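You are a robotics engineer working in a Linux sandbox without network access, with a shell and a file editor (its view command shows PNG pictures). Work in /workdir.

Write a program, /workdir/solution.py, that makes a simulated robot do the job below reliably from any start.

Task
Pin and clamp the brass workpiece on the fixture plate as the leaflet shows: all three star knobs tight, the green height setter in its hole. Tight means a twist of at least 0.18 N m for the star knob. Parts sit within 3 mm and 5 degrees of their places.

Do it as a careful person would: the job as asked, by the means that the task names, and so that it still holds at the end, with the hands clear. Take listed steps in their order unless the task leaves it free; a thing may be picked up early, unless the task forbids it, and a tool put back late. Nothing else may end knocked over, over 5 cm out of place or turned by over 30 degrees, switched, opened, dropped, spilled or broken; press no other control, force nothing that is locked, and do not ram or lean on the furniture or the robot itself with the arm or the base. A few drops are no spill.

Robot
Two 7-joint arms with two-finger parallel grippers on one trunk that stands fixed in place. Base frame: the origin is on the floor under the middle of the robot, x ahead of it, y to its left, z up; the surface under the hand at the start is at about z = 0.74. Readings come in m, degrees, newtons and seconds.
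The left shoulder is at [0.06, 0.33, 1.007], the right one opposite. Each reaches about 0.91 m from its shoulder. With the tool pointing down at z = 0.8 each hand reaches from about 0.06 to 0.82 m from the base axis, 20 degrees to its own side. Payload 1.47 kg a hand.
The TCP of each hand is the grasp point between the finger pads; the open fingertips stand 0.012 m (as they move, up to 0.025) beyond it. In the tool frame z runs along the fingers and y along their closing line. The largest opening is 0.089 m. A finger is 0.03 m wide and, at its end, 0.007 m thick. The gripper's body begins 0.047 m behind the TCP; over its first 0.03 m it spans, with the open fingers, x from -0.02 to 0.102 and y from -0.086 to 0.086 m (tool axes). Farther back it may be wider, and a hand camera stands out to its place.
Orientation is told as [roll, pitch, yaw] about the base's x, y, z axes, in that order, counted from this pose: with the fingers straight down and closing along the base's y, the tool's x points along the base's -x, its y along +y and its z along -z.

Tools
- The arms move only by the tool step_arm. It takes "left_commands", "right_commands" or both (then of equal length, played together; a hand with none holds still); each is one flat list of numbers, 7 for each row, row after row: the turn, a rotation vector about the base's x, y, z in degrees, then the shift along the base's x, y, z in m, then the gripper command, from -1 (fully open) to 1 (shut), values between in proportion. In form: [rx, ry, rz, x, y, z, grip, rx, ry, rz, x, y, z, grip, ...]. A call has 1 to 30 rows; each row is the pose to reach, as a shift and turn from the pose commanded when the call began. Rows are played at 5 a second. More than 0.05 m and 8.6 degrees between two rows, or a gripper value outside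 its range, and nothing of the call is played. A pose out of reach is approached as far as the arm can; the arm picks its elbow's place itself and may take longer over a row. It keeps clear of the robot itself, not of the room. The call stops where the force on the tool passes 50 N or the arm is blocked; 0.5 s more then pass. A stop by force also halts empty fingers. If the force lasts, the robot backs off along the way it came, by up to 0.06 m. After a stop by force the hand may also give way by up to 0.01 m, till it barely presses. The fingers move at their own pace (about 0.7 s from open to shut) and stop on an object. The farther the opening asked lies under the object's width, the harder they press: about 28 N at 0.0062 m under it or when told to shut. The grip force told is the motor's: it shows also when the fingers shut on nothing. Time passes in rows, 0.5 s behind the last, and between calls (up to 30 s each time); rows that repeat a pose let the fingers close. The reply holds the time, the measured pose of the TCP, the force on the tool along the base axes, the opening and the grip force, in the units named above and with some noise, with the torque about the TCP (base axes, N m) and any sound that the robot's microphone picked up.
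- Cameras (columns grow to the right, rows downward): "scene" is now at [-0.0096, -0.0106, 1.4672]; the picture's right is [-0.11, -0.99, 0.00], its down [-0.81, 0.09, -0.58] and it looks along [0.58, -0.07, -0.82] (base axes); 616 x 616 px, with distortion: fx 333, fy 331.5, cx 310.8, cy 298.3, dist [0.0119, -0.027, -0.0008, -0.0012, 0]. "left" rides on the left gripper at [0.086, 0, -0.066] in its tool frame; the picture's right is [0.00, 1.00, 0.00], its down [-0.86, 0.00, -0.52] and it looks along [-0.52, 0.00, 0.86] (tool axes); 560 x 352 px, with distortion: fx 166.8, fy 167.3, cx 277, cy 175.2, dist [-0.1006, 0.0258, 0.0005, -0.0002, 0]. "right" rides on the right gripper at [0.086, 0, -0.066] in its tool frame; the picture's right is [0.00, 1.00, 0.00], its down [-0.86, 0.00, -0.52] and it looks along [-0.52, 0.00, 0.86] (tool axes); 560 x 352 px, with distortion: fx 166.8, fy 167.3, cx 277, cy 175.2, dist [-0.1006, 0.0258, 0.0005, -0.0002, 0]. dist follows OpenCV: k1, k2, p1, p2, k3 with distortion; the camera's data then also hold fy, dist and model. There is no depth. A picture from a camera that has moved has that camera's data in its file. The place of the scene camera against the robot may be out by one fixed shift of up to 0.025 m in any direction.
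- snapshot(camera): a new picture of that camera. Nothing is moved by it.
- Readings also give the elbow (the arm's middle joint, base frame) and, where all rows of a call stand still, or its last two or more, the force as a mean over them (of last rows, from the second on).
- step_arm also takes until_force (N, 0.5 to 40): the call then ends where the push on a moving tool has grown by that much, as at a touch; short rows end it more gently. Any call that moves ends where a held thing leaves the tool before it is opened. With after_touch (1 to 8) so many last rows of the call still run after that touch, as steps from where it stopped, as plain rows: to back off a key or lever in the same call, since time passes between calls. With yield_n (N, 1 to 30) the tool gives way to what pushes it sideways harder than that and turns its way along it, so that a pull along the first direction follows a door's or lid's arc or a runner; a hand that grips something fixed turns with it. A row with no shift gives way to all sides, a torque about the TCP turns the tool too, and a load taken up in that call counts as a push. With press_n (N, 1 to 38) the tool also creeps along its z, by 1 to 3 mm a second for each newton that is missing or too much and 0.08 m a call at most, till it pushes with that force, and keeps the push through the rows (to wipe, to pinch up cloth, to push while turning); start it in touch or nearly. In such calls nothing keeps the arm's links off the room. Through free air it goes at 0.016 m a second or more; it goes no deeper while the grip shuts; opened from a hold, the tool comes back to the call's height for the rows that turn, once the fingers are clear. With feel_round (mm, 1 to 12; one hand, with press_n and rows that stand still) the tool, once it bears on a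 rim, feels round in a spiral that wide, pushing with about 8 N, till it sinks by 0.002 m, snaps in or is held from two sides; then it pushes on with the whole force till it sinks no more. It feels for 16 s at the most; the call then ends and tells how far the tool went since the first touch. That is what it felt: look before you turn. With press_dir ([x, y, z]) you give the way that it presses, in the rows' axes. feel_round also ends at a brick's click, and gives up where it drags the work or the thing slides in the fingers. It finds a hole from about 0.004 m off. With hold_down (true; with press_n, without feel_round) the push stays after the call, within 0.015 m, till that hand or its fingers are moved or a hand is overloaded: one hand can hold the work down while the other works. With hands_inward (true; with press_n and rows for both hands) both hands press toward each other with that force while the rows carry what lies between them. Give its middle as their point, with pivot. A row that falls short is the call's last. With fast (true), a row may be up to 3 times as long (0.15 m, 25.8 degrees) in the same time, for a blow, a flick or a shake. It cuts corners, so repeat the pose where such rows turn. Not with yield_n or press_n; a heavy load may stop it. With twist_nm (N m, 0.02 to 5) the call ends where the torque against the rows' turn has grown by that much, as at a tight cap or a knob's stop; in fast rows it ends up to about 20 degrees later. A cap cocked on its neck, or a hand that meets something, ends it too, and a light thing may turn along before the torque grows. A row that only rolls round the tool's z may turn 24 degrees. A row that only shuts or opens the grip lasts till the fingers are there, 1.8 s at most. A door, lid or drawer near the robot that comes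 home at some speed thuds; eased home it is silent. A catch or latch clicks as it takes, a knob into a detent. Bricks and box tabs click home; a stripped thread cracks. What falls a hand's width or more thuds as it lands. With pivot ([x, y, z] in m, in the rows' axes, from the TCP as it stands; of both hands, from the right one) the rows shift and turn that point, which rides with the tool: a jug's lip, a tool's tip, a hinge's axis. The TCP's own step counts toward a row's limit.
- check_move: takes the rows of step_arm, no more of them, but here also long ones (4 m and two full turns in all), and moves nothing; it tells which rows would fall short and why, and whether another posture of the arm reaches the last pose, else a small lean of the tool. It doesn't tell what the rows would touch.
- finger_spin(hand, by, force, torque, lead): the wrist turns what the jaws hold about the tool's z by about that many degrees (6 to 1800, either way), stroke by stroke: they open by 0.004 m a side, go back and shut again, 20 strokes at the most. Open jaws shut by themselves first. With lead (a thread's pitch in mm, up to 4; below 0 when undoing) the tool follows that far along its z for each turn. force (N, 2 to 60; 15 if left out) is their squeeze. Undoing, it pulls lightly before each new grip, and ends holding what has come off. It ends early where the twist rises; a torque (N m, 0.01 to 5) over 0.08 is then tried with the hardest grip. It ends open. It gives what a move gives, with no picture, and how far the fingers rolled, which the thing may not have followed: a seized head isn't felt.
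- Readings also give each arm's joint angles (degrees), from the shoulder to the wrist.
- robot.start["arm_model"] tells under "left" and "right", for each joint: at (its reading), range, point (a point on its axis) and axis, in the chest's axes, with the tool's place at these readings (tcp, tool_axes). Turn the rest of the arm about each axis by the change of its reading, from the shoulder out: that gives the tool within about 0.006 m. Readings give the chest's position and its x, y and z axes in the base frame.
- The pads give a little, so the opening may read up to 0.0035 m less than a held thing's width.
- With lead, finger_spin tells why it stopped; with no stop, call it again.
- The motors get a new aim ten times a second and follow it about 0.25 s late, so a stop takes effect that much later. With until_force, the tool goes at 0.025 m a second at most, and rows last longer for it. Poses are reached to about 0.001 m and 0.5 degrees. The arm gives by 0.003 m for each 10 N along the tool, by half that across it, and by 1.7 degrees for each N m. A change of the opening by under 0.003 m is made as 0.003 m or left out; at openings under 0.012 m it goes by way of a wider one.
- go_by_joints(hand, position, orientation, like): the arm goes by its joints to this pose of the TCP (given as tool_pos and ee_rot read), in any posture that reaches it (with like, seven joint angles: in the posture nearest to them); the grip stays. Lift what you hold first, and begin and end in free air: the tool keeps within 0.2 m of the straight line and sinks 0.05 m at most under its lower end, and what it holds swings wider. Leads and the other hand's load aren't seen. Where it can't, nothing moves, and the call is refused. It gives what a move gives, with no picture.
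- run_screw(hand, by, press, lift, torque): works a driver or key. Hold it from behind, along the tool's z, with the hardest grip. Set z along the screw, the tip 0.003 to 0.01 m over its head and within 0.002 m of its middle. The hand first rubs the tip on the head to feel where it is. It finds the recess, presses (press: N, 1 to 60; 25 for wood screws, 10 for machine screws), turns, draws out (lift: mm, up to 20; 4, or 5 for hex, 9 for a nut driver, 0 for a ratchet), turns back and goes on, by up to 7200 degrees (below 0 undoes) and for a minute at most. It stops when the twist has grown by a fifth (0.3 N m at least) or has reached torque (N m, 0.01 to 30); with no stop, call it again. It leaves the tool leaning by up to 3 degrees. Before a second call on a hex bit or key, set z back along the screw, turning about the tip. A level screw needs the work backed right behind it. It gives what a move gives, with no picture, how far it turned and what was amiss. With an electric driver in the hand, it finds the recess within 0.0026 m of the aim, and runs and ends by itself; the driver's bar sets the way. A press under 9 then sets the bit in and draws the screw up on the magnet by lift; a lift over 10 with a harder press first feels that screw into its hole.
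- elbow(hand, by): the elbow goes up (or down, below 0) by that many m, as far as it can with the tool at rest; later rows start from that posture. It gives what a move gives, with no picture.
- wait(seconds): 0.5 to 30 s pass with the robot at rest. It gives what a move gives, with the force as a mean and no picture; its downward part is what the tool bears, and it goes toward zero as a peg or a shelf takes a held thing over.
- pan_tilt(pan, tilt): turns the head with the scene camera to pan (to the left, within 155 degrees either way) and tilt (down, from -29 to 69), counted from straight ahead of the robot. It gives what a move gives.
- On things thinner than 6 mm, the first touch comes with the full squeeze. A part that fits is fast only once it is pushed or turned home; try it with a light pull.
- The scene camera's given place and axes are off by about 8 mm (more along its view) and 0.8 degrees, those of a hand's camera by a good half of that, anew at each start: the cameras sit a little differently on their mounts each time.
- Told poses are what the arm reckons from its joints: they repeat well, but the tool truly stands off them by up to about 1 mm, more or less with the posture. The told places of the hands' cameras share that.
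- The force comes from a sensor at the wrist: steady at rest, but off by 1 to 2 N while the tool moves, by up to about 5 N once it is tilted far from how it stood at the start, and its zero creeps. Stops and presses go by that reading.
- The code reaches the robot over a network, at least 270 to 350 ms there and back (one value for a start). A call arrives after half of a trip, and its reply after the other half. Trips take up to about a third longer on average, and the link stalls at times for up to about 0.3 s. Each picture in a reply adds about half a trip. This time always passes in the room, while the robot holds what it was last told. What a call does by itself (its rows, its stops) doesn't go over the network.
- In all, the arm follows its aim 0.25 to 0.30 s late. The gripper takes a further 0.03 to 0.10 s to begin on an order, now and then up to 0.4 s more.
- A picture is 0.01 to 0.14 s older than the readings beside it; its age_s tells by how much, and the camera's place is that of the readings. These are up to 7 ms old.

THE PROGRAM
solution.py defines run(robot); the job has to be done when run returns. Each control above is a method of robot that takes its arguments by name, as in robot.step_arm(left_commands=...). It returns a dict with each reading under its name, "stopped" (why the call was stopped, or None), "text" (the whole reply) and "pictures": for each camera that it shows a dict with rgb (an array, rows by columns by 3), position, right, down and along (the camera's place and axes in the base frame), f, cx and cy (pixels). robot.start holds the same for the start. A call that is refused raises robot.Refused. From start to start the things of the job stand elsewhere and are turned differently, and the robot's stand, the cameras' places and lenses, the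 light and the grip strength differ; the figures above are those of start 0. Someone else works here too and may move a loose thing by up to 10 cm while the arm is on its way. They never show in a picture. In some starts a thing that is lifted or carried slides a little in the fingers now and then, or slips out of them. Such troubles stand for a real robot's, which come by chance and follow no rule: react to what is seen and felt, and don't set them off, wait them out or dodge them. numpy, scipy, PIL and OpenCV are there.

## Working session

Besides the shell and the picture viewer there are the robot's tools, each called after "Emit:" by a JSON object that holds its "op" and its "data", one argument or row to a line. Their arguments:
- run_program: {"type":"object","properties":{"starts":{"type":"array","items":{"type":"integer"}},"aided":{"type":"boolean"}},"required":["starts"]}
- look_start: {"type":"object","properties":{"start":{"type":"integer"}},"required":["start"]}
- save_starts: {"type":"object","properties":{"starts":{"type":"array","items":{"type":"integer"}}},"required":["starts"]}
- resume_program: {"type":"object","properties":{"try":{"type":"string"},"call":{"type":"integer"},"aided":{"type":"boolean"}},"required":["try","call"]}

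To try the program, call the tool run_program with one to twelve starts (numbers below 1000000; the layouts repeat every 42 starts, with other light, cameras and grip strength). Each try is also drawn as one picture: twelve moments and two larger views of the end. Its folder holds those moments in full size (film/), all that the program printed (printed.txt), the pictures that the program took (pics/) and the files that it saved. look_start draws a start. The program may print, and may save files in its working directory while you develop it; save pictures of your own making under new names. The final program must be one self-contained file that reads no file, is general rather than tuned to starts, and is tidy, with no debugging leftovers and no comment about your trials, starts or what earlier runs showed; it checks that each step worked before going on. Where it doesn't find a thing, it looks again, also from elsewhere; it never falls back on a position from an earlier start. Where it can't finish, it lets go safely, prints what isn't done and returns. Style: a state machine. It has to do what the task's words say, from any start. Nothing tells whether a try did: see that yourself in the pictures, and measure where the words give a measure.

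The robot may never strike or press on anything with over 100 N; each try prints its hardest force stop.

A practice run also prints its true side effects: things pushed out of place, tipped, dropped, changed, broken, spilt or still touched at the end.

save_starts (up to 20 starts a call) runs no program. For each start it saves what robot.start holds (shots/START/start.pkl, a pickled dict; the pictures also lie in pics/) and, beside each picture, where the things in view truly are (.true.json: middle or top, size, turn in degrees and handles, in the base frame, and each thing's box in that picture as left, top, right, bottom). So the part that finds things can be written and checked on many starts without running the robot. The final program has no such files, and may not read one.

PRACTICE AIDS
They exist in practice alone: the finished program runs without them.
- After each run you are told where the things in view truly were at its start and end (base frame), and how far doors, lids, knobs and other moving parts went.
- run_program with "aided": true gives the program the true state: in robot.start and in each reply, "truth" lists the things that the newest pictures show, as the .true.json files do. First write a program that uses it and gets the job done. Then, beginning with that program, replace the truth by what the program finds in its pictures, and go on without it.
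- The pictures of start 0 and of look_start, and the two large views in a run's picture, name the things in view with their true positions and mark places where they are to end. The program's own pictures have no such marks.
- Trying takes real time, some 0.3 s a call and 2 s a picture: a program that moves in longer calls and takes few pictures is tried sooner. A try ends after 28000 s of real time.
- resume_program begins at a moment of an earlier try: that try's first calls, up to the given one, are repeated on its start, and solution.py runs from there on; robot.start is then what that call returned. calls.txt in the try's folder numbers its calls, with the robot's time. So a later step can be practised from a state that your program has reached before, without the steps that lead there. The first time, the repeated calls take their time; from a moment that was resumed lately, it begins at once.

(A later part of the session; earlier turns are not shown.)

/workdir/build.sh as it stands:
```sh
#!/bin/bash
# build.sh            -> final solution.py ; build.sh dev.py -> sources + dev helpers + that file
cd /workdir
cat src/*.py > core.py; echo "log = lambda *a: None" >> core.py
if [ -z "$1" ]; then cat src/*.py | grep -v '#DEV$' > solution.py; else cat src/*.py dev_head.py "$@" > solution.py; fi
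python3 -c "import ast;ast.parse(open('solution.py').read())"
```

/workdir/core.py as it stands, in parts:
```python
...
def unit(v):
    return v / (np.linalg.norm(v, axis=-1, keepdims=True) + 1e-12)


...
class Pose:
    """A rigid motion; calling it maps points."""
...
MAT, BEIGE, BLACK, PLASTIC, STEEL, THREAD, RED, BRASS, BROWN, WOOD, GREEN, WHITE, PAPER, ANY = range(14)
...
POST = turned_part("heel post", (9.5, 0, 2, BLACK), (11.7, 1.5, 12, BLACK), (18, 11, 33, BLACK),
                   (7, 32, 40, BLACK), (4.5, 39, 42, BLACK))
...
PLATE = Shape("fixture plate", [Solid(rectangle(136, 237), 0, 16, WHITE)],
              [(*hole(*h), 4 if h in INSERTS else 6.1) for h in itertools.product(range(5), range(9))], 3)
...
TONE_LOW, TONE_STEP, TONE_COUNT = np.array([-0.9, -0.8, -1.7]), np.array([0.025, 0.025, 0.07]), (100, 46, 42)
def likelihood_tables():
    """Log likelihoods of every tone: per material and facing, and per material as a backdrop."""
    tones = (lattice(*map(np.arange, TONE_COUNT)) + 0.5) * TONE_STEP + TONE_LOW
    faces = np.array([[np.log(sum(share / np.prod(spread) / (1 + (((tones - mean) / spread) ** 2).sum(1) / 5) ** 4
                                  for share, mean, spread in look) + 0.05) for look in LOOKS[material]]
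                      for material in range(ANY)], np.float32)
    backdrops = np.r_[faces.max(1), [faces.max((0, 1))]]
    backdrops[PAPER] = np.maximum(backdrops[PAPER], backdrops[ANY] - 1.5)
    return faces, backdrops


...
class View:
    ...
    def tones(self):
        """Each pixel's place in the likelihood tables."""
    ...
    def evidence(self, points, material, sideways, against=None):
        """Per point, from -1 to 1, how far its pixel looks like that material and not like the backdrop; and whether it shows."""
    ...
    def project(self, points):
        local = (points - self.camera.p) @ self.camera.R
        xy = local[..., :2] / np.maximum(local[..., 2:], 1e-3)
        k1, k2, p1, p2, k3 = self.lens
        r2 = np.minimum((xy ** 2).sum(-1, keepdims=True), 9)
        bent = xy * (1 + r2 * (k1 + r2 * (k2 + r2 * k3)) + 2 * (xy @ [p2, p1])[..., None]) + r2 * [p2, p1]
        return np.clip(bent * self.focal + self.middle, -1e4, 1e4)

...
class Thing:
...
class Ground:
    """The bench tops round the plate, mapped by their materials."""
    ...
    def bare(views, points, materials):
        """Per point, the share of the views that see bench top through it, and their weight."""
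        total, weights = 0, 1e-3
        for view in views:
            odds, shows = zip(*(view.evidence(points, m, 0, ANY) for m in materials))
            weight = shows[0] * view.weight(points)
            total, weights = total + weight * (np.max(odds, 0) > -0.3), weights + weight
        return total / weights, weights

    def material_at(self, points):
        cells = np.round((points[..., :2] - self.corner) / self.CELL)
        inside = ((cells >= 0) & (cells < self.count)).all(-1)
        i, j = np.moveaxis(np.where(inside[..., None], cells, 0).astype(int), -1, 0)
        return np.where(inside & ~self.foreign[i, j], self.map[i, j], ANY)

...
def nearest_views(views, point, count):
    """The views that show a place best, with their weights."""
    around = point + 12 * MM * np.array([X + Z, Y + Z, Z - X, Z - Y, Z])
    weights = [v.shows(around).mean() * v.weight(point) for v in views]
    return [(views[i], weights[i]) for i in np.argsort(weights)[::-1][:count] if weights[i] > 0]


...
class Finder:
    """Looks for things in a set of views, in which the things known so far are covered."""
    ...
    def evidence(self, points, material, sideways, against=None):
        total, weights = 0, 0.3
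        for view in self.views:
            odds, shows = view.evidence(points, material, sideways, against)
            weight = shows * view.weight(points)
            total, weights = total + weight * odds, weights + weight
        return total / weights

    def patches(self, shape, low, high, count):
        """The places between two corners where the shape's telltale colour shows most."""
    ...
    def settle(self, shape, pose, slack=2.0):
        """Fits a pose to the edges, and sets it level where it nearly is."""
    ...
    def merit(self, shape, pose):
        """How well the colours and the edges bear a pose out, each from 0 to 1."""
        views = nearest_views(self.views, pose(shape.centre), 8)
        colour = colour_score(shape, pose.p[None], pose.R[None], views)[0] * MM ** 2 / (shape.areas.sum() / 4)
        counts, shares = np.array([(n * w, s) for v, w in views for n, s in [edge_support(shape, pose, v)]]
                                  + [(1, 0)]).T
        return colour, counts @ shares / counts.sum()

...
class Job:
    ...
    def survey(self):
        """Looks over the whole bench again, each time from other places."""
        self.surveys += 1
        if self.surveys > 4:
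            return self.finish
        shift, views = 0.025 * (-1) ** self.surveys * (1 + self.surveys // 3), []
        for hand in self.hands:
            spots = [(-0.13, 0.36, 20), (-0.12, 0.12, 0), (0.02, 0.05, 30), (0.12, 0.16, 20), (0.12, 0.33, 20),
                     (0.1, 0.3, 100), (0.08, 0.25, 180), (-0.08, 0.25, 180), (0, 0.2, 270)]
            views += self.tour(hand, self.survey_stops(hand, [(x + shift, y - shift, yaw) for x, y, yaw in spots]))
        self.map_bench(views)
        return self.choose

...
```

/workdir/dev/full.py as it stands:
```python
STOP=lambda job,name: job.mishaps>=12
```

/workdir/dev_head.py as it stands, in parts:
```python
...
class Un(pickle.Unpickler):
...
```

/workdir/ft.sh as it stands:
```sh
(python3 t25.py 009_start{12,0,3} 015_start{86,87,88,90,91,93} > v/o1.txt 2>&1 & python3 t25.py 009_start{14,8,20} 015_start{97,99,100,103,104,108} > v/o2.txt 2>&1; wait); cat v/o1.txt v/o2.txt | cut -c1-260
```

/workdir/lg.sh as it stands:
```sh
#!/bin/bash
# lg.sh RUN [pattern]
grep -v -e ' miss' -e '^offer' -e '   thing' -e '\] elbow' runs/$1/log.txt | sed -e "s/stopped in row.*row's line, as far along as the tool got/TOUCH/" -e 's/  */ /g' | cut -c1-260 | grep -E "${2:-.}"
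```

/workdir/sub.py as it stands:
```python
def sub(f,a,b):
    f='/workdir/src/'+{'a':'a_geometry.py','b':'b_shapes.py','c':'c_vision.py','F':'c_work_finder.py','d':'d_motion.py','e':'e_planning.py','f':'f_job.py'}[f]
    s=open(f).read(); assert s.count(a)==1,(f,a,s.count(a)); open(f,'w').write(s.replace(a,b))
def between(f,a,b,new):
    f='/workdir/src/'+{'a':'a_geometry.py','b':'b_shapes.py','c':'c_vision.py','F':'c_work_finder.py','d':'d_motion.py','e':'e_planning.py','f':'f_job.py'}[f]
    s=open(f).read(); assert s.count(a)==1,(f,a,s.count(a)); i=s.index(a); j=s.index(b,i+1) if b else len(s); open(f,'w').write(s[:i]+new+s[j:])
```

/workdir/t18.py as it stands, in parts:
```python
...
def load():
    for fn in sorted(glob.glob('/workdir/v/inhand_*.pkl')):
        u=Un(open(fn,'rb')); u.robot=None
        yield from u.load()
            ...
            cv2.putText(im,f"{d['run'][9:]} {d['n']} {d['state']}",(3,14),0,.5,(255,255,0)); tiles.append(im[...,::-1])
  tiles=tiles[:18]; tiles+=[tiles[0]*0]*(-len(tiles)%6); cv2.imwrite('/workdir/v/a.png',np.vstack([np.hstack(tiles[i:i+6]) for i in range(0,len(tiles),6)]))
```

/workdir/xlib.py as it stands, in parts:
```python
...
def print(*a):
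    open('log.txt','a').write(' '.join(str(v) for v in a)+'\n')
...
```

Emit:
{"op": "run_program", "data": {
  "starts": [87,88,90,91,97,100,103,104,108,12,14,8]
}}

```text
start 87: the program ran to its end; ended at 1543 s after 639 calls; force stops 0; side effects: none; picture: runs/016_start87/film.png
truly, at the start (base frame, m): dowel pin middle [0.747, 0.158, 0.758], turned -108.0 degrees; dowel pin middle [0.804, 0.196, 0.758], turned 52.0 degrees; brown spoil board middle [0.553, -0.314, 0.746], turned -22.0 degrees; brass workpiece middle [0.472, -0.101, 0.745], turned 35.0 degrees; black heel post middle [0.735, -0.006, 0.761], turned 154.0 degrees; red strap clamp middle [0.487, 0.151, 0.745], turned -111.0 degrees; black heel post middle [0.482, -0.01, 0.761], turned -113.0 degrees; red strap clamp middle [0.424, 0.039, 0.745], turned -72.0 degrees; black heel post middle [0.725, -0.101, 0.761], turned 136.0 degrees; red strap clamp middle [0.477, 0.238, 0.745], turned -35.0 degrees; green height setter middle [0.551, 0.102, 0.755], turned 142.0 degrees; star knob middle [0.758, -0.456, 0.754], turned -61.0 degrees; star knob middle [0.484, -0.432, 0.754], turned -177.0 degrees; star knob middle [0.623, -0.465, 0.754], turned -52.0 degrees; knob holder middle [0.683, -0.36, 0.759], turned -90.0 degrees; pin holder middle [0.663, 0.135, 0.748], turned -90.0 degrees
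truly, at the end (base frame, m): brown spoil board middle [0.593, -0.109, 0.762], turned 90.0 degrees; brass workpiece middle [0.593, -0.11, 0.773], turned 90.0 degrees; black heel post middle [0.593, -0.21, 0.766], turned 141.0 degrees; red strap clamp middle [0.593, -0.035, 0.783], turned -90.0 degrees; black heel post middle [0.668, -0.11, 0.766], turned -80.0 degrees; red strap clamp middle [0.642, -0.11, 0.783], turned -180.0 degrees; black heel post middle [0.593, -0.01, 0.766], turned 152.0 degrees; red strap clamp middle [0.593, -0.185, 0.783], turned 89.0 degrees; green height setter middle [0.668, -0.185, 0.76], turned -123.0 degrees; star knob middle [0.593, -0.185, 0.782], turned 140.0 degrees; star knob middle [0.593, -0.035, 0.782], turned 34.0 degrees; star knob middle [0.643, -0.11, 0.782], turned -10.0 degrees; tallest rib middle [0.49, -0.606, 0.807], turned -90.0 degrees; tail bone middle [0.49, -0.642, 0.765], turned -90.0 degrees; shortest rib middle [0.49, -0.678, 0.78], turned -90.0 degrees; silver thumb nut middle [0.62, 0.54, 0.748], turned -90.0 degrees
hand_over: the star knob is not between the left fingers
The set-up is complete.
t 1543.0 cpu 103

start 88: the program ran to its end; ended at 782 s after 392 calls; force stops 0; side effects: none; picture: runs/016_start88/film.png
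truly, at the start (base frame, m): dowel pin middle [0.559, 0.082, 0.758], turned -142.0 degrees; dowel pin middle [0.747, 0.193, 0.758], turned -5.0 degrees; brown spoil board middle [0.492, -0.31, 0.746], turned -165.0 degrees; brass workpiece middle [0.581, -0.42, 0.745], turned 147.0 degrees; black heel post middle [0.521, 0.165, 0.761], turned -72.0 degrees; red strap clamp middle [0.46, 0.126, 0.745], turned -115.0 degrees; black heel post middle [0.513, 0.231, 0.761], turned -85.0 degrees; red strap clamp middle [0.527, 0.276, 0.745], turned 176.0 degrees; black heel post middle [0.41, -0.063, 0.761], turned 146.0 degrees; red strap clamp middle [0.744, -0.059, 0.745], turned 176.0 degrees; green height setter middle [0.465, 0.047, 0.755], turned -45.0 degrees; star knob middle [0.746, -0.179, 0.754], turned 139.0 degrees; star knob middle [0.531, -0.073, 0.75], turned 2.0 degrees; star knob middle [0.547, -0.156, 0.759], turned -145.0 degrees; pin holder middle [0.663, 0.185, 0.748], turned -90.0 degrees; knob holder middle [0.683, -0.31, 0.759], turned -90.0 degrees
truly, at the end (base frame, m): brown spoil board middle [0.593, -0.06, 0.762], turned -90.0 degrees; brass workpiece middle [0.593, -0.06, 0.773], turned 90.0 degrees; black heel post middle [0.668, -0.06, 0.766], turned -84.0 degrees; red strap clamp middle [0.46, 0.126, 0.745], turned -115.0 degrees; black heel post middle [0.593, 0.04, 0.766], turned -37.0 degrees; red strap clamp middle [0.527, 0.276, 0.745], turned 176.0 degrees; black heel post middle [0.41, -0.063, 0.761], turned 146.0 degrees; red strap clamp middle [0.766, -0.113, 0.745], turned -167.0 degrees; green height setter middle [0.465, 0.047, 0.755], turned -45.0 degrees; star knob middle [0.746, -0.179, 0.754], turned 139.0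 degrees; star knob middle [0.531, -0.073, 0.75], turned 2.0 degrees; star knob middle [0.547, -0.156, 0.759], turned -145.0 degrees; tallest rib middle [0.49, -0.556, 0.807], turned -90.0 degrees; tail bone middle [0.49, -0.592, 0.765], turned -90.0 degrees; shortest rib middle [0.49, -0.628, 0.78], turned -90.0 degrees; skull half middle [0.489, -0.664, 0.763], turned 0.0 degrees
Not done: right post, far clamp, left clamp, right clamp, far knob, left knob, right knob, height setter
t 782.2 cpu 134

start 90: the program ran to its end; ended at 1364 s after 597 calls; force stops 0; side effects: none; picture: runs/016_start90/film.png
truly, at the start (base frame, m): dowel pin middle [0.565, -0.091, 0.758], turned 150.0 degrees; dowel pin middle [0.505, 0.276, 0.758], turned -44.0 degrees; brown spoil board middle [0.648, -0.302, 0.746], turned 111.0 degrees; brass workpiece middle [0.514, -0.394, 0.745], turned 68.0 degrees; black heel post middle [0.515, 0.332, 0.761], turned 25.0 degrees; red strap clamp middle [0.523, 0.216, 0.745], turned -135.0 degrees; black heel post middle [0.542, 0.155, 0.761], turned 120.0 degrees; red strap clamp middle [0.607, 0.222, 0.745], turned -42.0 degrees; black heel post middle [0.853, 0.249, 0.761], turned -23.0 degrees; red strap clamp middle [0.488, -0.067, 0.745], turned 98.0 degrees; green height setter middle [0.491, 0.044, 0.755], turned -88.0 degrees; star knob middle [0.547, -0.26, 0.754], turned 122.0 degrees; star knob middle [0.548, -0.152, 0.754], turned -3.0 degrees; star knob middle [0.799, -0.026, 0.754], turned 95.0 degrees; tallest rib middle [0.54, -0.506, 0.807], turned -90.0 degrees; tail bone middle [0.54, -0.542, 0.765], turned -90.0 degrees
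truly, at the end (base frame, m): dowel pin middle [0.643, 0.015, 0.762], turned -153.0 degrees; dowel pin middle [0.643, -0.035, 0.762], turned 139.0 degrees; brown spoil board middle [0.643, -0.011, 0.762], turned 90.0 degrees; brass workpiece middle [0.644, -0.011, 0.773], turned -90.0 degrees; black heel post middle [0.643, 0.09, 0.766], turned 168.0 degrees; red strap clamp middle [0.643, 0.064, 0.783], turned -90.0 degrees; black heel post middle [0.718, -0.01, 0.766], turned 102.0 degrees; red strap clamp middle [0.642, -0.084, 0.783], turned 92.0 degrees; red strap clamp middle [0.693, -0.011, 0.783], turned -179.0 degrees; green height setter middle [0.718, -0.085, 0.76], turned -26.0 degrees; star knob middle [0.643, 0.065, 0.782], turned 155.0 degrees; star knob middle [0.693, -0.01, 0.782], turned 131.0 degrees; star knob middle [0.643, -0.085, 0.782], turned 30.0 degrees; tallest rib middle [0.54, -0.506, 0.807], turned -90.0 degrees; shortest rib middle [0.54, -0.578, 0.78], turned -90.0 degrees; tail bone middle [0.54, -0.542, 0.765], turned -90.0 degrees
fetch: the strap clamp is not where it was
The set-up is complete.
t 1363.7 cpu 83

start 91: the program ran to its end; ended at 1399 s after 602 calls; force stops 0; side effects: none; picture: runs/016_start91/film.png
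truly, at the start (base frame, m): dowel pin middle [0.734, 0.113, 0.758], turned 108.0 degrees; dowel pin middle [0.675, 0.133, 0.758], turned 40.0 degrees; brown spoil board middle [0.586, -0.227, 0.746], turned 100.0 degrees; brass workpiece middle [0.477, -0.129, 0.745], turned 137.0 degrees; black heel post middle [0.528, 0.313, 0.761], turned -8.0 degrees; red strap clamp middle [0.46, 0.082, 0.745], turned -180.0 degrees; black heel post middle [0.535, 0.042, 0.761], turned 45.0 degrees; red strap clamp middle [0.484, 0.197, 0.745], turned 162.0 degrees; black heel post middle [0.571, 0.231, 0.761], turned -36.0 degrees; red strap clamp middle [0.733, 0.051, 0.745], turned -42.0 degrees; green height setter middle [0.523, 0.256, 0.755], turned 54.0 degrees; star knob middle [0.501, -0.353, 0.754], turned 170.0 degrees; star knob middle [0.466, 0.016, 0.754], turned 66.0 degrees; star knob middle [0.458, -0.242, 0.754], turned -160.0 degrees; pin holder middle [0.663, 0.235, 0.748], turned -90.0 degrees; knob holder middle [0.683, -0.26, 0.759], turned -90.0 degrees
truly, at the end (base frame, m): dowel pin middle [0.592, -0.035, 0.762], turned 90.0 degrees; dowel pin middle [0.593, 0.015, 0.762], turned -118.0 degrees; brown spoil board middle [0.592, -0.01, 0.762], turned -90.0 degrees; brass workpiece middle [0.592, -0.01, 0.773], turned -91.0 degrees; black heel post middle [0.593, 0.09, 0.766], turned -81.0 degrees; red strap clamp middle [0.642, -0.01, 0.783], turned -179.0 degrees; black heel post middle [0.593, -0.11, 0.766], turned 46.0 degrees; red strap clamp middle [0.593, 0.064, 0.783], turned -89.0 degrees; black heel post middle [0.668, -0.01, 0.766], turned -71.0 degrees; red strap clamp middle [0.593, -0.085, 0.783], turned 89.0 degrees; green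 height setter middle [0.668, -0.085, 0.76], turned -85.0 degrees; star knob middle [0.593, 0.065, 0.782], turned 29.0 degrees; star knob middle [0.643, -0.01, 0.782], turned 151.0 degrees; star knob middle [0.593, -0.085, 0.782], turned -165.0 degrees; tallest rib middle [0.49, -0.506, 0.807], turned -90.0 degrees; shortest rib middle [0.49, -0.578, 0.78], turned -90.0 degrees
fetch: the strap clamp is not where it was
The set-up is complete.
t 1399.2 cpu 89

start 97: the program ran to its end; ended at 1705 s after 730 calls; force stops 0; side effects: none; picture: runs/016_start97/film.png
truly, at the start (base frame, m): dowel pin middle [0.456, 0.332, 0.758], turned 102.0 degrees; dowel pin middle [0.634, 0.171, 0.758], turned -154.0 degrees; brown spoil board middle [0.518, -0.234, 0.746], turned 122.0 degrees; brass workpiece middle [0.426, -0.067, 0.745], turned -5.0 degrees; black heel post middle [0.777, 0.322, 0.761], turned 168.0 degrees; red strap clamp middle [0.411, 0.007, 0.745], turned -169.0 degrees; black heel post middle [0.711, 0.092, 0.761], turned 132.0 degrees; red strap clamp middle [0.432, 0.268, 0.745], turned -4.0 degrees; black heel post middle [0.5, 0.19, 0.761], turned 63.0 degrees; red strap clamp middle [0.436, 0.19, 0.745], turned -71.0 degrees; green height setter middle [0.715, 0.373, 0.755], turned 142.0 degrees; star knob middle [0.673, 0.013, 0.754], turned -141.0 degrees; star knob middle [0.64, -0.348, 0.754], turned -129.0 degrees; star knob middle [0.407, -0.18, 0.754], turned 131.0 degrees; pin holder middle [0.613, 0.285, 0.748], turned -90.0 degrees; knob holder middle [0.633, -0.21, 0.759], turned -90.0 degrees
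truly, at the end (base frame, m): dowel pin middle [0.543, 0.015, 0.762], turned -157.0 degrees; dowel pin middle [0.543, 0.065, 0.762], turned -138.0 degrees; brown spoil board middle [0.543, 0.04, 0.762], turned 90.0 degrees; brass workpiece middle [0.543, 0.04, 0.773], turned -90.0 degrees; black heel post middle [0.543, 0.14, 0.766], turned 85.0 degrees; red strap clamp middle [0.544, -0.034, 0.783], turned 90.0 degrees; black heel post middle [0.543, -0.06, 0.766], turned 24.0 degrees; red strap clamp middle [0.543, 0.114, 0.783], turned -90.0 degrees; black heel post middle [0.618, 0.04, 0.766], turned -7.0 degrees; red strap clamp middle [0.593, 0.04, 0.783], turned -180.0 degrees; green height setter middle [0.618, -0.035, 0.76], turned 11.0 degrees; star knob middle [0.593, 0.04, 0.782], turned 77.0 degrees; star knob middle [0.543, -0.035, 0.782], turned 156.0 degrees; star knob middle [0.543, 0.115, 0.782], turned -162.0 degrees; tallest rib middle [0.44, -0.456, 0.807], turned -90.0 degrees; shortest rib middle [0.44, -0.528, 0.78], turned -90.0 degrees
fetch: the right hand stopped: stopped in row 4 (right hand): the held thing left the tool; the commanded pose is now the measured one
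align: the spoil board has slipped out
align: the left hand stopped: stopped in row 12 (left hand): the held thing left the tool; the commanded pose is now the measured one
The set-up is complete.
t 1705.2 cpu 122

start 100: the program ran to its end; ended at 1503 s after 658 calls; force stops 0; side effects: none; picture: runs/016_start100/film.png
truly, at the start (base frame, m): dowel pin middle [0.679, 0.23, 0.746], turned 90.0 degrees; dowel pin middle [0.498, 0.191, 0.758], turned 55.0 degrees; brown spoil board middle [0.43, -0.363, 0.746], turned -64.0 degrees; brass workpiece middle [0.411, -0.226, 0.745], turned 101.0 degrees; black heel post middle [0.684, 0.042, 0.761], turned -133.0 degrees; red strap clamp middle [0.444, -0.065, 0.745], turned 73.0 degrees; black heel post middle [0.777, 0.283, 0.761], turned -161.0 degrees; red strap clamp middle [0.409, 0.261, 0.745], turned -30.0 degrees; black heel post middle [0.408, 0.005, 0.761], turned 148.0 degrees; red strap clamp middle [0.434, 0.121, 0.745], turned -138.0 degrees; green height setter middle [0.464, -0.132, 0.755], turned -83.0 degrees; star knob middle [0.739, -0.271, 0.754], turned -73.0 degrees; star knob middle [0.659, -0.048, 0.754], turned -168.0 degrees; star knob middle [0.555, -0.456, 0.754], turned 163.0 degrees; pin holder middle [0.594, 0.201, 0.748], turned -91.0 degrees; knob holder middle [0.633, -0.31, 0.759], turned -90.0 degrees
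truly, at the end (base frame, m): dowel pin middle [0.543, -0.035, 0.762], turned -54.0 degrees; brown spoil board middle [0.543, -0.06, 0.762], turned -90.0 degrees; brass workpiece middle [0.543, -0.061, 0.773], turned -90.0 degrees; black heel post middle [0.543, 0.04, 0.766], turned -143.0 degrees; red strap clamp middle [0.592, -0.061, 0.783], turned -178.0 degrees; red strap clamp middle [0.544, 0.015, 0.783], turned -90.0 degrees; black heel post middle [0.618, -0.06, 0.766], turned 175.0 degrees; red strap clamp middle [0.542, -0.134, 0.783], turned 91.0 degrees; green height setter middle [0.618, -0.135, 0.76], turned -147.0 degrees; star knob middle [0.543, 0.015, 0.782], turned 0.0 degrees; star knob middle [0.543, -0.135, 0.782], turned 10.0 degrees; star knob middle [0.593, -0.06, 0.782], turned -33.0 degrees; tallest rib middle [0.44, -0.556, 0.807], turned -90.0 degrees; tail bone middle [0.44, -0.592, 0.765], turned -90.0 degrees; shortest rib middle [0.44, -0.628, 0.78], turned -90.0 degrees; skull half middle [0.439, -0.664, 0.763], turned 0.0 degrees
fetch: the dowel pin is not where it was
align: the right hand stopped: stopped in row 10 (right hand): the held thing left the tool; the commanded pose is now the measured one
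The set-up is complete.
t 1502.6 cpu 89

start 103: the program ran to its end; ended at 1460 s after 621 calls; force stops 0; side effects: none; picture: runs/016_start103/film.png
truly, at the start (base frame, m): dowel pin middle [0.621, 0.115, 0.758], turned -54.0 degrees; dowel pin middle [0.432, -0.182, 0.758], turned -34.0 degrees; brown spoil board middle [0.715, -0.4, 0.746], turned -70.0 degrees; brass workpiece middle [0.454, -0.328, 0.745], turned -87.0 degrees; black heel post middle [0.596, 0.063, 0.761], turned -175.0 degrees; red strap clamp middle [0.333, 0.163, 0.745], turned 103.0 degrees; black heel post middle [0.381, 0.314, 0.761], turned 136.0 degrees; red strap clamp middle [0.37, 0.012, 0.745], turned 58.0 degrees; black heel post middle [0.651, 0.16, 0.761], turned 19.0 degrees; red strap clamp middle [0.445, 0.202, 0.745], turned 36.0 degrees; green height setter middle [0.408, 0.103, 0.755], turned 26.0 degrees; star knob middle [0.594, -0.007, 0.757], turned 22.0 degrees; star knob middle [0.713, -0.262, 0.754], turned -166.0 degrees; star knob middle [0.587, -0.117, 0.76], turned 133.0 degrees; pin holder middle [0.563, 0.235, 0.748], turned -90.0 degrees; knob holder middle [0.583, -0.26, 0.759], turned -90.0 degrees
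truly, at the end (base frame, m): dowel pin middle [0.494, 0.015, 0.762], turned -57.0 degrees; brown spoil board middle [0.493, -0.01, 0.762], turned -90.0 degrees; brass workpiece middle [0.494, -0.01, 0.773], turned 89.0 degrees; black heel post middle [0.493, 0.09, 0.766], turned 86.0 degrees; red strap clamp middle [0.493, -0.084, 0.783], turned 90.0 degrees; black heel post middle [0.568, -0.01, 0.766], turned 107.0 degrees; red strap clamp middle [0.542, -0.011, 0.783], turned -179.0 degrees; red strap clamp middle [0.494, 0.064, 0.783], turned -89.0 degrees; green height setter middle [0.568, -0.085, 0.76], turned 68.0 degrees; star knob middle [0.493, -0.085, 0.782], turned 133.0 degrees; star knob middle [0.543, -0.01, 0.782], turned 94.0 degrees; star knob middle [0.493, 0.065, 0.782], turned 135.0 degrees; tallest rib middle [0.39, -0.506, 0.807], turned -90.0 degrees; shortest rib middle [0.39, -0.578, 0.78], turned -90.0 degrees; tail bone middle [0.39, -0.542, 0.765], turned -90.0 degrees; skull half middle [0.389, -0.614, 0.763], turned 0.0 degrees
align: the left hand stopped: stopped in row 11 (left hand): the held thing left the tool; the commanded pose is now the measured one
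align: the left hand stopped: stopped in row 5 (left hand): the held thing left the tool; the commanded pose is now the measured one
The set-up is complete.
t 1459.5 cpu 92

start 104: the program ran to its end; ended at 1478 s after 614 calls; force stops 0; side effects: none; picture: runs/016_start104/film.png
truly, at the start (base frame, m): dowel pin middle [0.716, 0.008, 0.758], turned 4.0 degrees; dowel pin middle [0.5, -0.126, 0.758], turned 49.0 degrees; brown spoil board middle [0.464, -0.372, 0.746], turned 69.0 degrees; brass workpiece middle [0.473, -0.231, 0.745], turned 55.0 degrees; black heel post middle [0.509, -0.082, 0.749], turned 91.0 degrees; red strap clamp middle [0.463, -0.019, 0.745], turned 166.0 degrees; black heel post middle [0.754, -0.072, 0.761], turned -163.0 degrees; red strap clamp middle [0.535, 0.255, 0.745], turned -24.0 degrees; black heel post middle [0.465, 0.115, 0.761], turned -108.0 degrees; red strap clamp middle [0.531, 0.137, 0.745], turned 64.0 degrees; green height setter middle [0.503, 0.049, 0.755], turned 155.0 degrees; star knob middle [0.73, -0.261, 0.754], turned -153.0 degrees; star knob middle [0.635, -0.237, 0.759], turned -20.0 degrees; star knob middle [0.59, -0.46, 0.754], turned -57.0 degrees; knob holder middle [0.683, -0.36, 0.759], turned -90.0 degrees; pin holder middle [0.663, 0.135, 0.748], turned -90.0 degrees
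truly, at the end (base frame, m): dowel pin middle [0.593, -0.085, 0.762], turned 153.0 degrees; brown spoil board middle [0.593, -0.11, 0.762], turned -90.0 degrees; brass workpiece middle [0.593, -0.11, 0.773], turned 90.0 degrees; black heel post middle [0.593, -0.01, 0.766], turned -104.0 degrees; red strap clamp middle [0.642, -0.11, 0.783], turned -178.0 degrees; red strap clamp middle [0.593, -0.185, 0.783], turned 90.0 degrees; black heel post middle [0.668, -0.11, 0.766], turned -133.0 degrees; red strap clamp middle [0.593, -0.036, 0.783], turned -90.0 degrees; green height setter middle [0.668, -0.185, 0.76], turned 174.0 degrees; star knob middle [0.593, -0.035, 0.782], turned 164.0 degrees; star knob middle [0.593, -0.185, 0.782], turned 170.0 degrees; star knob middle [0.643, -0.11, 0.782], turned -29.0 degrees; tallest rib middle [0.49, -0.606, 0.807], turned -90.0 degrees; tail bone middle [0.49, -0.642, 0.765], turned -90.0 degrees; shortest rib middle [0.49, -0.678, 0.78], turned -90.0 degrees; silver thumb nut middle [0.62, 0.54, 0.748], turned -90.0 degrees
align: the right hand stopped: stopped in row 11 (right hand): the held thing left the tool; the commanded pose is now the measured one
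The set-up is complete.
t 1477.7 cpu 96

start 108: the program ran to its end; ended at 1391 s after 597 calls; force stops 0; side effects: none; picture: runs/016_start108/film.png
truly, at the start (base frame, m): dowel pin middle [0.481, 0.176, 0.758], turned -125.0 degrees; dowel pin middle [0.528, 0.224, 0.758], turned -91.0 degrees; brown spoil board middle [0.467, -0.409, 0.746], turned 165.0 degrees; brass workpiece middle [0.439, -0.222, 0.745], turned -7.0 degrees; black heel post middle [0.683, 0.129, 0.761], turned 107.0 degrees; red strap clamp middle [0.402, 0.054, 0.745], turned -11.0 degrees; black heel post middle [0.466, 0.276, 0.761], turned -102.0 degrees; red strap clamp middle [0.419, 0.135, 0.745], turned -112.0 degrees; black heel post middle [0.723, 0.257, 0.761], turned 36.0 degrees; red strap clamp middle [0.449, -0.045, 0.745], turned -55.0 degrees; green height setter middle [0.657, -0.062, 0.755], turned -156.0 degrees; star knob middle [0.56, -0.25, 0.754], turned 49.0 degrees; star knob middle [0.408, -0.133, 0.754], turned 75.0 degrees; star knob middle [0.576, -0.353, 0.754], turned 139.0 degrees; pin holder middle [0.613, 0.185, 0.748], turned -90.0 degrees; knob holder middle [0.633, -0.31, 0.759], turned -90.0 degrees
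truly, at the end (base frame, m): dowel pin middle [0.543, -0.085, 0.762], turned -178.0 degrees; brown spoil board middle [0.542, -0.06, 0.762], turned -90.0 degrees; brass workpiece middle [0.542, -0.06, 0.773], turned 90.0 degrees; black heel post middle [0.618, -0.06, 0.766], turned 75.0 degrees; red strap clamp middle [0.544, 0.014, 0.783], turned -89.0 degrees; black heel post middle [0.543, -0.16, 0.766], turned 153.0 degrees; red strap clamp middle [0.592, -0.06, 0.783], turned -180.0 degrees; black heel post middle [0.543, 0.04, 0.766], turned 3.0 degrees; red strap clamp middle [0.544, -0.134, 0.783], turned 88.0 degrees; green height setter middle [0.618, -0.135, 0.76], turned -174.0 degrees; star knob middle [0.593, -0.06, 0.782], turned 154.0 degrees; star knob middle [0.543, -0.135, 0.782], turned 94.0 degrees; star knob middle [0.543, 0.015, 0.782], turned 110.0 degrees; tallest rib middle [0.44, -0.556, 0.807], turned -90.0 degrees; tail bone middle [0.44, -0.592, 0.765], turned -90.0 degrees; shortest rib middle [0.44, -0.628, 0.78], turned -90.0 degrees
align: the right hand stopped: stopped in row 9 (right hand): the held thing left the tool; the commanded pose is now the measured one
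fetch: the star knob is not where it was
The set-up is complete.
t 1390.4 cpu 86

start 12: the program ran to its end; ended at 1310 s after 560 calls; force stops 0; side effects: none; picture: runs/016_start12/film.png
truly, at the start (base frame, m): dowel pin middle [0.351, 0.185, 0.758], turned -153.0 degrees; dowel pin middle [0.478, 0.047, 0.758], turned 109.0 degrees; brown spoil board middle [0.38, -0.481, 0.746], turned -17.0 degrees; brass workpiece middle [0.373, -0.089, 0.745], turned -15.0 degrees; black heel post middle [0.735, 0.118, 0.761], turned 121.0 degrees; red strap clamp middle [0.407, 0.039, 0.745], turned -24.0 degrees; black heel post middle [0.631, -0.075, 0.761], turned 73.0 degrees; red strap clamp middle [0.401, 0.118, 0.745], turned -108.0 degrees; black heel post middle [0.543, -0.035, 0.766], turned 101.0 degrees; red strap clamp middle [0.467, 0.148, 0.745], turned 107.0 degrees; green height setter middle [0.621, -0.119, 0.755], turned -22.0 degrees; star knob middle [0.509, -0.391, 0.754], turned 9.0 degrees; star knob middle [0.629, -0.267, 0.754], turned -133.0 degrees; star knob middle [0.395, -0.198, 0.754], turned 153.0 degrees; pin holder middle [0.563, 0.135, 0.748], turned -90.0 degrees; knob holder middle [0.583, -0.36, 0.759], turned -90.0 degrees
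truly, at the end (base frame, m): dowel pin middle [0.493, -0.085, 0.762], turned 6.0 degrees; brown spoil board middle [0.493, -0.11, 0.762], turned 90.0 degrees; brass workpiece middle [0.493, -0.11, 0.773], turned -90.0 degrees; red strap clamp middle [0.542, -0.11, 0.783], turned 180.0 degrees; black heel post middle [0.493, -0.01, 0.766], turned -176.0 degrees; red strap clamp middle [0.493, -0.035, 0.783], turned -89.0 degrees; black heel post middle [0.568, -0.11, 0.766], turned 96.0 degrees; red strap clamp middle [0.493, -0.184, 0.783], turned 90.0 degrees; green height setter middle [0.568, -0.185, 0.76], turned 110.0 degrees; star knob middle [0.493, -0.185, 0.782], turned 155.0 degrees; star knob middle [0.493, -0.035, 0.782], turned -13.0 degrees; star knob middle [0.543, -0.11, 0.782], turned -26.0 degrees; tallest rib middle [0.39, -0.606, 0.807], turned -90.0 degrees; silver thumb nut middle [0.52, 0.54, 0.748], turned -90.0 degrees; tail bone middle [0.39, -0.642, 0.765], turned -90.0 degrees; orange sun gear middle [0.593, 0.554, 0.778], turned -90.0 degrees
The set-up is complete.
t 1309.9 cpu 88

start 14: the program ran to its end; ended at 1498 s after 644 calls; force stops 0; side effects: none; picture: runs/016_start14/film.png
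truly, at the start (base frame, m): dowel pin middle [0.385, 0.142, 0.758], turned 8.0 degrees; dowel pin middle [0.371, 0.284, 0.758], turned -43.0 degrees; brown spoil board middle [0.386, -0.028, 0.746], turned -95.0 degrees; brass workpiece middle [0.472, -0.256, 0.745], turned 132.0 degrees; black heel post middle [0.39, 0.331, 0.761], turned -53.0 degrees; red strap clamp middle [0.7, 0.258, 0.745], turned 152.0 degrees; black heel post middle [0.654, -0.096, 0.761], turned -37.0 degrees; red strap clamp middle [0.424, 0.177, 0.745], turned -90.0 degrees; black heel post middle [0.613, -0.004, 0.761], turned -100.0 degrees; red strap clamp middle [0.46, 0.267, 0.745], turned 80.0 degrees; green height setter middle [0.599, 0.113, 0.755], turned 119.0 degrees; star knob middle [0.589, -0.098, 0.759], turned 145.0 degrees; star knob middle [0.723, -0.178, 0.769], turned 97.0 degrees; star knob middle [0.68, -0.315, 0.754], turned -70.0 degrees; knob holder middle [0.588, -0.247, 0.759], turned -81.0 degrees; tallest rib middle [0.39, -0.506, 0.807], turned -90.0 degrees
truly, at the end (base frame, m): dowel pin middle [0.493, 0.015, 0.762], turned -33.0 degrees; dowel pin middle [0.493, -0.035, 0.762], turned 50.0 degrees; brown spoil board middle [0.493, -0.01, 0.762], turned 90.0 degrees; brass workpiece middle [0.493, -0.01, 0.773], turned 90.0 degrees; black heel post middle [0.493, -0.11, 0.766], turned 29.0 degrees; red strap clamp middle [0.494, 0.064, 0.783], turned -88.0 degrees; black heel post middle [0.568, -0.01, 0.766], turned 174.0 degrees; red strap clamp middle [0.542, -0.01, 0.783], turned -180.0 degrees; black heel post middle [0.493, 0.09, 0.766], turned -113.0 degrees; red strap clamp middle [0.493, -0.084, 0.783], turned 90.0 degrees; green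 height setter middle [0.568, -0.085, 0.76], turned -77.0 degrees; star knob middle [0.493, 0.065, 0.782], turned 138.0 degrees; star knob middle [0.493, -0.085, 0.782], turned 5.0 degrees; star knob middle [0.543, -0.01, 0.782], turned 3.0 degrees; tallest rib middle [0.39, -0.506, 0.807], turned -90.0 degrees; shortest rib middle [0.39, -0.578, 0.78], turned -90.0 degrees
align: the left hand stopped: stopped in row 5 (left hand): the held thing left the tool; the commanded pose is now the measured one
fetch: the fingers met something on the way to the star knob
fetch: the fingers met something on the way to the star knob
The set-up is complete.
t 1497.6 cpu 89

start 8: the program ran to its end; ended at 1513 s after 612 calls; force stops 0; side effects: none; picture: runs/016_start8/film.png
truly, at the start (base frame, m): dowel pin middle [0.743, 0.223, 0.758], turned -178.0 degrees; dowel pin middle [0.742, -0.029, 0.758], turned 152.0 degrees; brown spoil board middle [0.51, -0.172, 0.746], turned 142.0 degrees; brass workpiece middle [0.503, -0.315, 0.745], turned 47.0 degrees; black heel post middle [0.597, 0.389, 0.761], turned 136.0 degrees; red strap clamp middle [0.526, 0.274, 0.745], turned -117.0 degrees; black heel post middle [0.698, 0.054, 0.761], turned -55.0 degrees; red strap clamp middle [0.462, 0.363, 0.745], turned -156.0 degrees; black heel post middle [0.536, 0.179, 0.761], turned 70.0 degrees; red strap clamp middle [0.717, 0.149, 0.745], turned 81.0 degrees; green height setter middle [0.503, -0.023, 0.755], turned 54.0 degrees; star knob middle [0.634, -0.089, 0.761], turned -83.0 degrees; star knob middle [0.839, -0.131, 0.754], turned -42.0 degrees; star knob middle [0.532, -0.02, 0.772], turned 39.0 degrees; knob holder middle [0.683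, -0.21, 0.759], turned -90.0 degrees; tallest rib middle [0.49, -0.456, 0.807], turned -90.0 degrees
truly, at the end (base frame, m): dowel pin middle [0.593, 0.015, 0.762], turned 153.0 degrees; brown spoil board middle [0.593, 0.04, 0.762], turned -90.0 degrees; brass workpiece middle [0.593, 0.04, 0.773], turned -90.0 degrees; black heel post middle [0.593, 0.14, 0.766], turned 79.0 degrees; red strap clamp middle [0.642, 0.038, 0.783], turned -176.0 degrees; black heel post middle [0.593, -0.06, 0.766], turned 173.0 degrees; red strap clamp middle [0.593, -0.034, 0.783], turned 90.0 degrees; black heel post middle [0.668, 0.04, 0.766], turned 175.0 degrees; red strap clamp middle [0.593, 0.115, 0.783], turned -90.0 degrees; green height setter middle [0.668, -0.035, 0.76], turned 94.0 degrees; star knob middle [0.593, 0.115, 0.782], turned 86.0 degrees; star knob middle [0.593, -0.035, 0.782], turned 136.0 degrees; star knob middle [0.643, 0.04, 0.782], turned -81.0 degrees; tallest rib middle [0.49, -0.456, 0.807], turned -90.0 degrees; shortest rib middle [0.49, -0.528, 0.78], turned -90.0 degrees; tail bone middle [0.49, -0.492, 0.765], turned -90.0 degrees
fetch: the star knob is not where it was
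The set-up is complete.
t 1512.5 cpu 124
```

```bash
cd /workdir; cat > t23.py <<'EOF'
from replay import *
u=Un(open(f'/workdir/v/survey_015_start88.pkl','rb')); u.robot=None; plate,V=u.load()
ground=Ground(V,plate)
F=Finder(V,ground,[Thing(PLATE,plate)])
p=np.array([0.41,-0.063,0.761]); pose=Pose(p-POST.centre)
print(ground.material_at(p[None]),F.merit(POST,pose),F.patches(POST,plate.p[:2]-(.22,.1),plate.p[:2]+(-.1,.1),20))
t=[]
for v,w in nearest_views(V,p,6):
    c=v.project(p); k=2; im=cv2.warpAffine(v.rgb,np.array([[k,0,150-k*c[0]],[0,k,150-k*c[1]]]),(300,300),flags=cv2.INTER_CUBIC); im=(255*(im/255.)**0.7).astype(np.uint8)
    t.append(im); print(round(w,2),v.evidence(p[None],BLACK,1))
cv2.imwrite('/workdir/v/a.png',np.hstack(t)[...,::-1])
EOF
python3 t23.py; grep "offer heel" runs/016_start88/log.txt | grep "0\.4[01]" | head
```

```text
[0] (np.float64(-0.13385629864961762), np.float64(0.5511739575995146)) [[ 0.5148 -0.0966]
 [ 0.4148 -0.0616]]
0.64 (array([-1.], dtype=float32), array([ True]))
0.62 (array([0.], dtype=float32), array([ True]))
0.61 (array([-1.], dtype=float32), array([ True]))
0.4 (array([0.], dtype=float32), array([ True]))
0.39 (array([-0.2696], dtype=float32), array([ True]))
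0.38 (array([0.], dtype=float32), array([ True]))
offer heel post [ 0.7562 -0.1645  0.7531] 44 5.1 0.78 0.41 0.051
offer heel post [ 0.5294 -0.0895  0.7483] 82 1.8 0.77 0.40 0.101
offer heel post [ 0.7586 -0.1609  0.7566] 106 4.6 0.67 0.40 0.046
```

View /workdir/v/a.png

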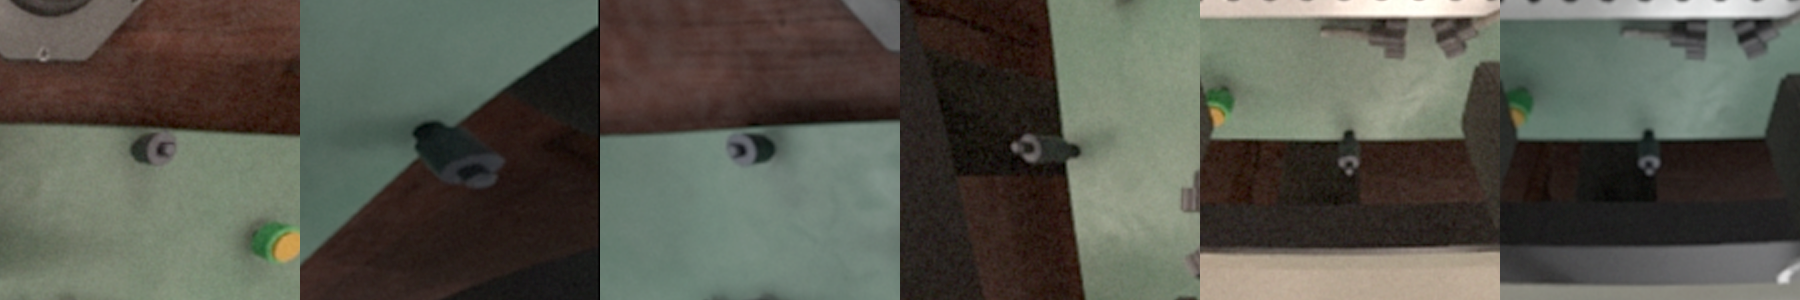

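```bash
cd /workdir && cat >> t23.py <<'EOF'
S=POST
def tone(v,pts):
    px=np.clip(v.project(pts)+.5,0,v.size-1).astype(int); return (np.array(np.unravel_index(v.tones[px[:,1],px[:,0]],TONE_COUNT)).T+.5)*TONE_STEP+TONE_LOW
np.set_printoptions(precision=2)
pose=F.settle(POST,pose); print(F.merit(POST,pose),pose.p)
for v,w in nearest_views(V,pose(S.centre),8):
    pts=pose(S.skin); f=(unit(v.camera.p-pts)*S.normals).sum(1)>.4; side=S.normals[:,2]<.5
    o=[]
    for m in (f&side,f&~side):
        if m.any(): o+=[np.median(tone(v,pts[m]),0),v.evidence(pts[m],BLACK,side[m].astype(int))[0].mean().round(2)]
    print(*o)
EOF
python3 t23.py | tail -9
```

```text
(np.float64(-0.08037265493912031), np.float64(0.7265900111669481)) [ 0.41 -0.06  0.74]
[ 0.14  0.14 -1.1 ] -0.13 [ 0.19  0.21 -0.19] 0.28
[ 0.01  0.09 -1.24] -0.05 [ 0.19  0.19 -0.82] -0.32
[-0.01  0.04 -1.31] -0.03 [ 0.16  0.17 -0.19] 0.23
[ 0.06  0.06 -1.17] -0.27 [ 0.21  0.19 -0.54] -0.16
[ 0.09  0.09 -1.17] -0.31 [ 0.21  0.19 -0.65] -0.21
[ 0.01  0.06 -1.24] -0.12 [ 0.21  0.19 -0.47] -0.14
[ 0.01  0.06 -1.17] -0.18 [ 0.16  0.15 -0.89] -0.6
[ 0.04  0.09 -1.24] -0.13 [ 0.21  0.16 -0.51] -0.35
```

```bash
cd /workdir && python3 - <<'EOF'
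from sub import *
sub('c','''[faces.max((0, 1))]]
    backdrops[PAPER] = np.maximum(backdrops[PAPER], backdrops[ANY] - 1.5)''','''[faces.max((0, 1)) - 1.2]]
    backdrops[PAPER] = np.maximum(backdrops[PAPER], backdrops[ANY])''')
sub('F','(np.max(odds, 0) > -0.3)','(np.max(odds, 0) > 0.1)')
sub('f','spots = [(-0.13, 0.36, 20), (-0.12, 0.12, 0), (0.02, 0.05, 30)','spots = [(-0.15, 0.36, 20), (-0.17, 0.2, 0), (-0.15, 0.05, 0), (0.02, 0.05, 30)')
EOF
./build.sh dev/full.py; bash ft.sh
```

```text
009_start12 missing 0   33s
009_start0 missing 0   30s
009_start3 missing 0   28s
015_start86 missing 0   33s
015_start87 missing 0  LOW l pin 0.10 31s
015_start88 missing 0 knob [ 0.53 -0.07  0.75] e[-0.  2. -0.] t87/78 w0.08 LOW  knob 0.08 32s
015_start90 missing 0   29s
015_start91 missing 0   29s
015_start93 missing 1 clamp [0.71 0.32 0.75] e[0. 1. 1.] t4/0 w0.92  30s
009_start14 missing 0   34s
009_start8 missing 0   29s
009_start20 missing 0   31s
015_start97 missing 0   34s
015_start99 missing 0   30s
015_start100 missing 0   29s
015_start103 missing 0   31s
015_start104 missing 0   30s
015_start108 missing 0   27s
```

```bash
cd /workdir && ./lg.sh 016_start8 'PLAN|TROUBLE|fit .*(clamp|knob)|step [^0]|step 0\.[^0]|twist [0-9]' | awk '/PLAN far clamp/{p=1} p' | cut -c1-160 | head -60
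```

```text
PLAN far clamp far clamp 0.8 left [0.5265 0.2755 0.7446] 
 fit 29 fetch strap clamp [-0.36 -0.35 -0.06] [ 0.5 -0.23 -0.11] merit [0.81 0.83] [0.84]
 fit 30 measure strap clamp [-1.08 -1.08 -0.18] [-0.06 0.05 -0.07] merit [0.26 0.63] [0.64, 0.76]
 fit 31 measure strap clamp [-0.72 -0.95 -0.71] [-0.03 0.14 -0.08] merit [0.31 0.66] [0.7, 0.66, 0.63, 0.74]
 fit 32 seated strap clamp [-0.44 -0.25 0.23] [ 2.1 -0.42 0.22] merit [0.45 0.78] [0.75, 0.82]
PLAN left clamp left clamp 1.0 left [0.7179 0.1506 0.7446] 
 fit 33 fetch strap clamp [-0.34 0.45 0.08] [ 0.1 -0.05 0.15] merit [0.82 0.81] [0.82]
 fit 34 measure strap clamp [ 1.86 0.34 -0.06] [ 0.03 0.75 -0.22] merit [-0.11 0.64] [0.65, 0.86]
 fit 35 measure strap clamp [ 2. 0.42 -0.18] [ 0.06 0.89 -0.42] merit [-0.15 0.66] [0.69, 0.77, 0.65, 0.87]
 fit 36 seated strap clamp [ 0.13 0.1 -0.14] [0.9 0.11 0.25] merit [0.3 0.73] [0.72, 0.85]
PLAN right clamp right clamp 2.1 left [0.463 0.3648 0.7446] 
 fit 37 fetch strap clamp [-0.5 -0.5 0.07] [ 0.01 -0.02 -0.47] merit [0.75 0.81] [0.82]
 fit 38 measure strap clamp [-0.22 0.32 0.18] [ 0.01 0.79 -0.02] merit [0.11 0.73] [0.74, 0.74]
 fit 39 measure strap clamp [-0.22 0.33 0.29] [ 0.03 0.82 -0.06] merit [0.11 0.73] [0.74, 0.82, 0.73, 0.74]
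 fit 40 seated strap clamp [ 0.13 -0.37 -0.09] [-1.17 -0.85 0.56] merit [0.34 0.8 ] [0.78, 0.88]
PLAN far knob far knob 7.4 right [ 0.5328 -0.0191 0.7716] handover
 fit 41 fetch star knob [ 0.57 -0.15 -0. ] [0.12 0.43 0.36] merit [0.51 0.63] [0.64]
 fit 42 measure star knob [-2.69 0.45 0.9 ] [-0.03 -0.14 0. ] merit [-0.07 0.51] [0.75, 0.51]
 fit 43 measure star knob [-0.58 -1.22 0.07] [ 0.42 -0.31 0.2 ] merit [0.07 0.56] [0.52, 0.78]
 fit 44 measure star knob [-0.48 -1.21 0.36] [0.63 0.14 0.37] merit [0.03 0.56] [0.54, 0.73, 0.52, 0.77]
 fit 45 seated star knob [ 0.26 0.11 -0.75] [ 0.81 -0.89 -0.24] merit [-0.01 0.6 ] [0.5, 0.73]
 twist 8 [0.06 0.02 0.36] 0.028
PLAN left knob left knob 1.9 right [ 0.6347 -0.088 0.7606] handover
 fit 46 fetch star knob [0.02 0.22 0.01] [-0.19 -0.11 0.66] merit [0.35 0.7 ] [0.7]
 fit 47 measure star knob [-1.6 -0.19 -1.84] [-0.11 0. 0.14] merit [-0.05 0.36] [0.58, 0.36]
 fit 48 measure star knob [-0.04 -0.12 -0.85] [0.12 0.3 0.02] merit [0.35 0.34] [0.34, 0.85]
 fit 49 measure star knob [-0.19 -0.66 -0.91] [ 0.89 -0.09 0.18] merit [0.37 0.4 ] [0.4, 0.7, 0.4, 0.88]
 fit 50 seated star knob [ 0.01 0.23 -0.77] [ 0.6 0.1 -2.37] merit [0.05 0.58] [0.53, 0.67]
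 twist 6 [ 0. -0.05 0.38] 0.028
PLAN right knob right knob 6.8 right [ 0.8402 -0.1302 0.7533] handover
 fit 51 fetch star knob [-1.12 -0.81 0.02] [ 0.02 -0.05 -0.89] merit [-0.56 0.02] [0.02]
TROUBLE the star knob is not where it was 
PLAN right knob right knob 3.5 right [ 0.8143 -0.1812 0.7527] handover
 fit 52 fetch star knob [-0.89 -1.05 0. ] [0.07 0.19 2.97] merit [0.58 0.58] [0.58]
 fit 53 measure star knob [-0.29 -1.12 -0.9 ] [-0.08 -0.2 0.34] merit [-0.11 0.21] [0.38, 0.2]
 fit 54 measure star knob [ 0.49 0.17 -0.17] [ 0.14 -0.16 -0.06] merit [0.29 0.39] [0.34, 0.62]
 fit 55 measure star knob [ 0.67 0.14 -0.12] [ 0.27 -0.04 -0.17] merit [0.3 0.39] [0.34, 0.62, 0.34, 0.62]
 fit 56 seated star knob [-0.38 -0.19 -1.19] [ -0.32 0.54 -13.06] merit [0. 0.59] [0.53, 0.69]
 twist 16 [-0.04 0.04 0.42] 0.0284
 twist 14 [-0.02 0.14 0.36] 0.0284
 twist 4 [ 0. -0.01 0.35] 0.0284
PLAN height setter height setter 1.1 right [ 0.5042 -0.0219 0.7546] 
 step 0.7 [-0.2 -0.9 5.5] [ 0.1 -1.6 0.4]
```

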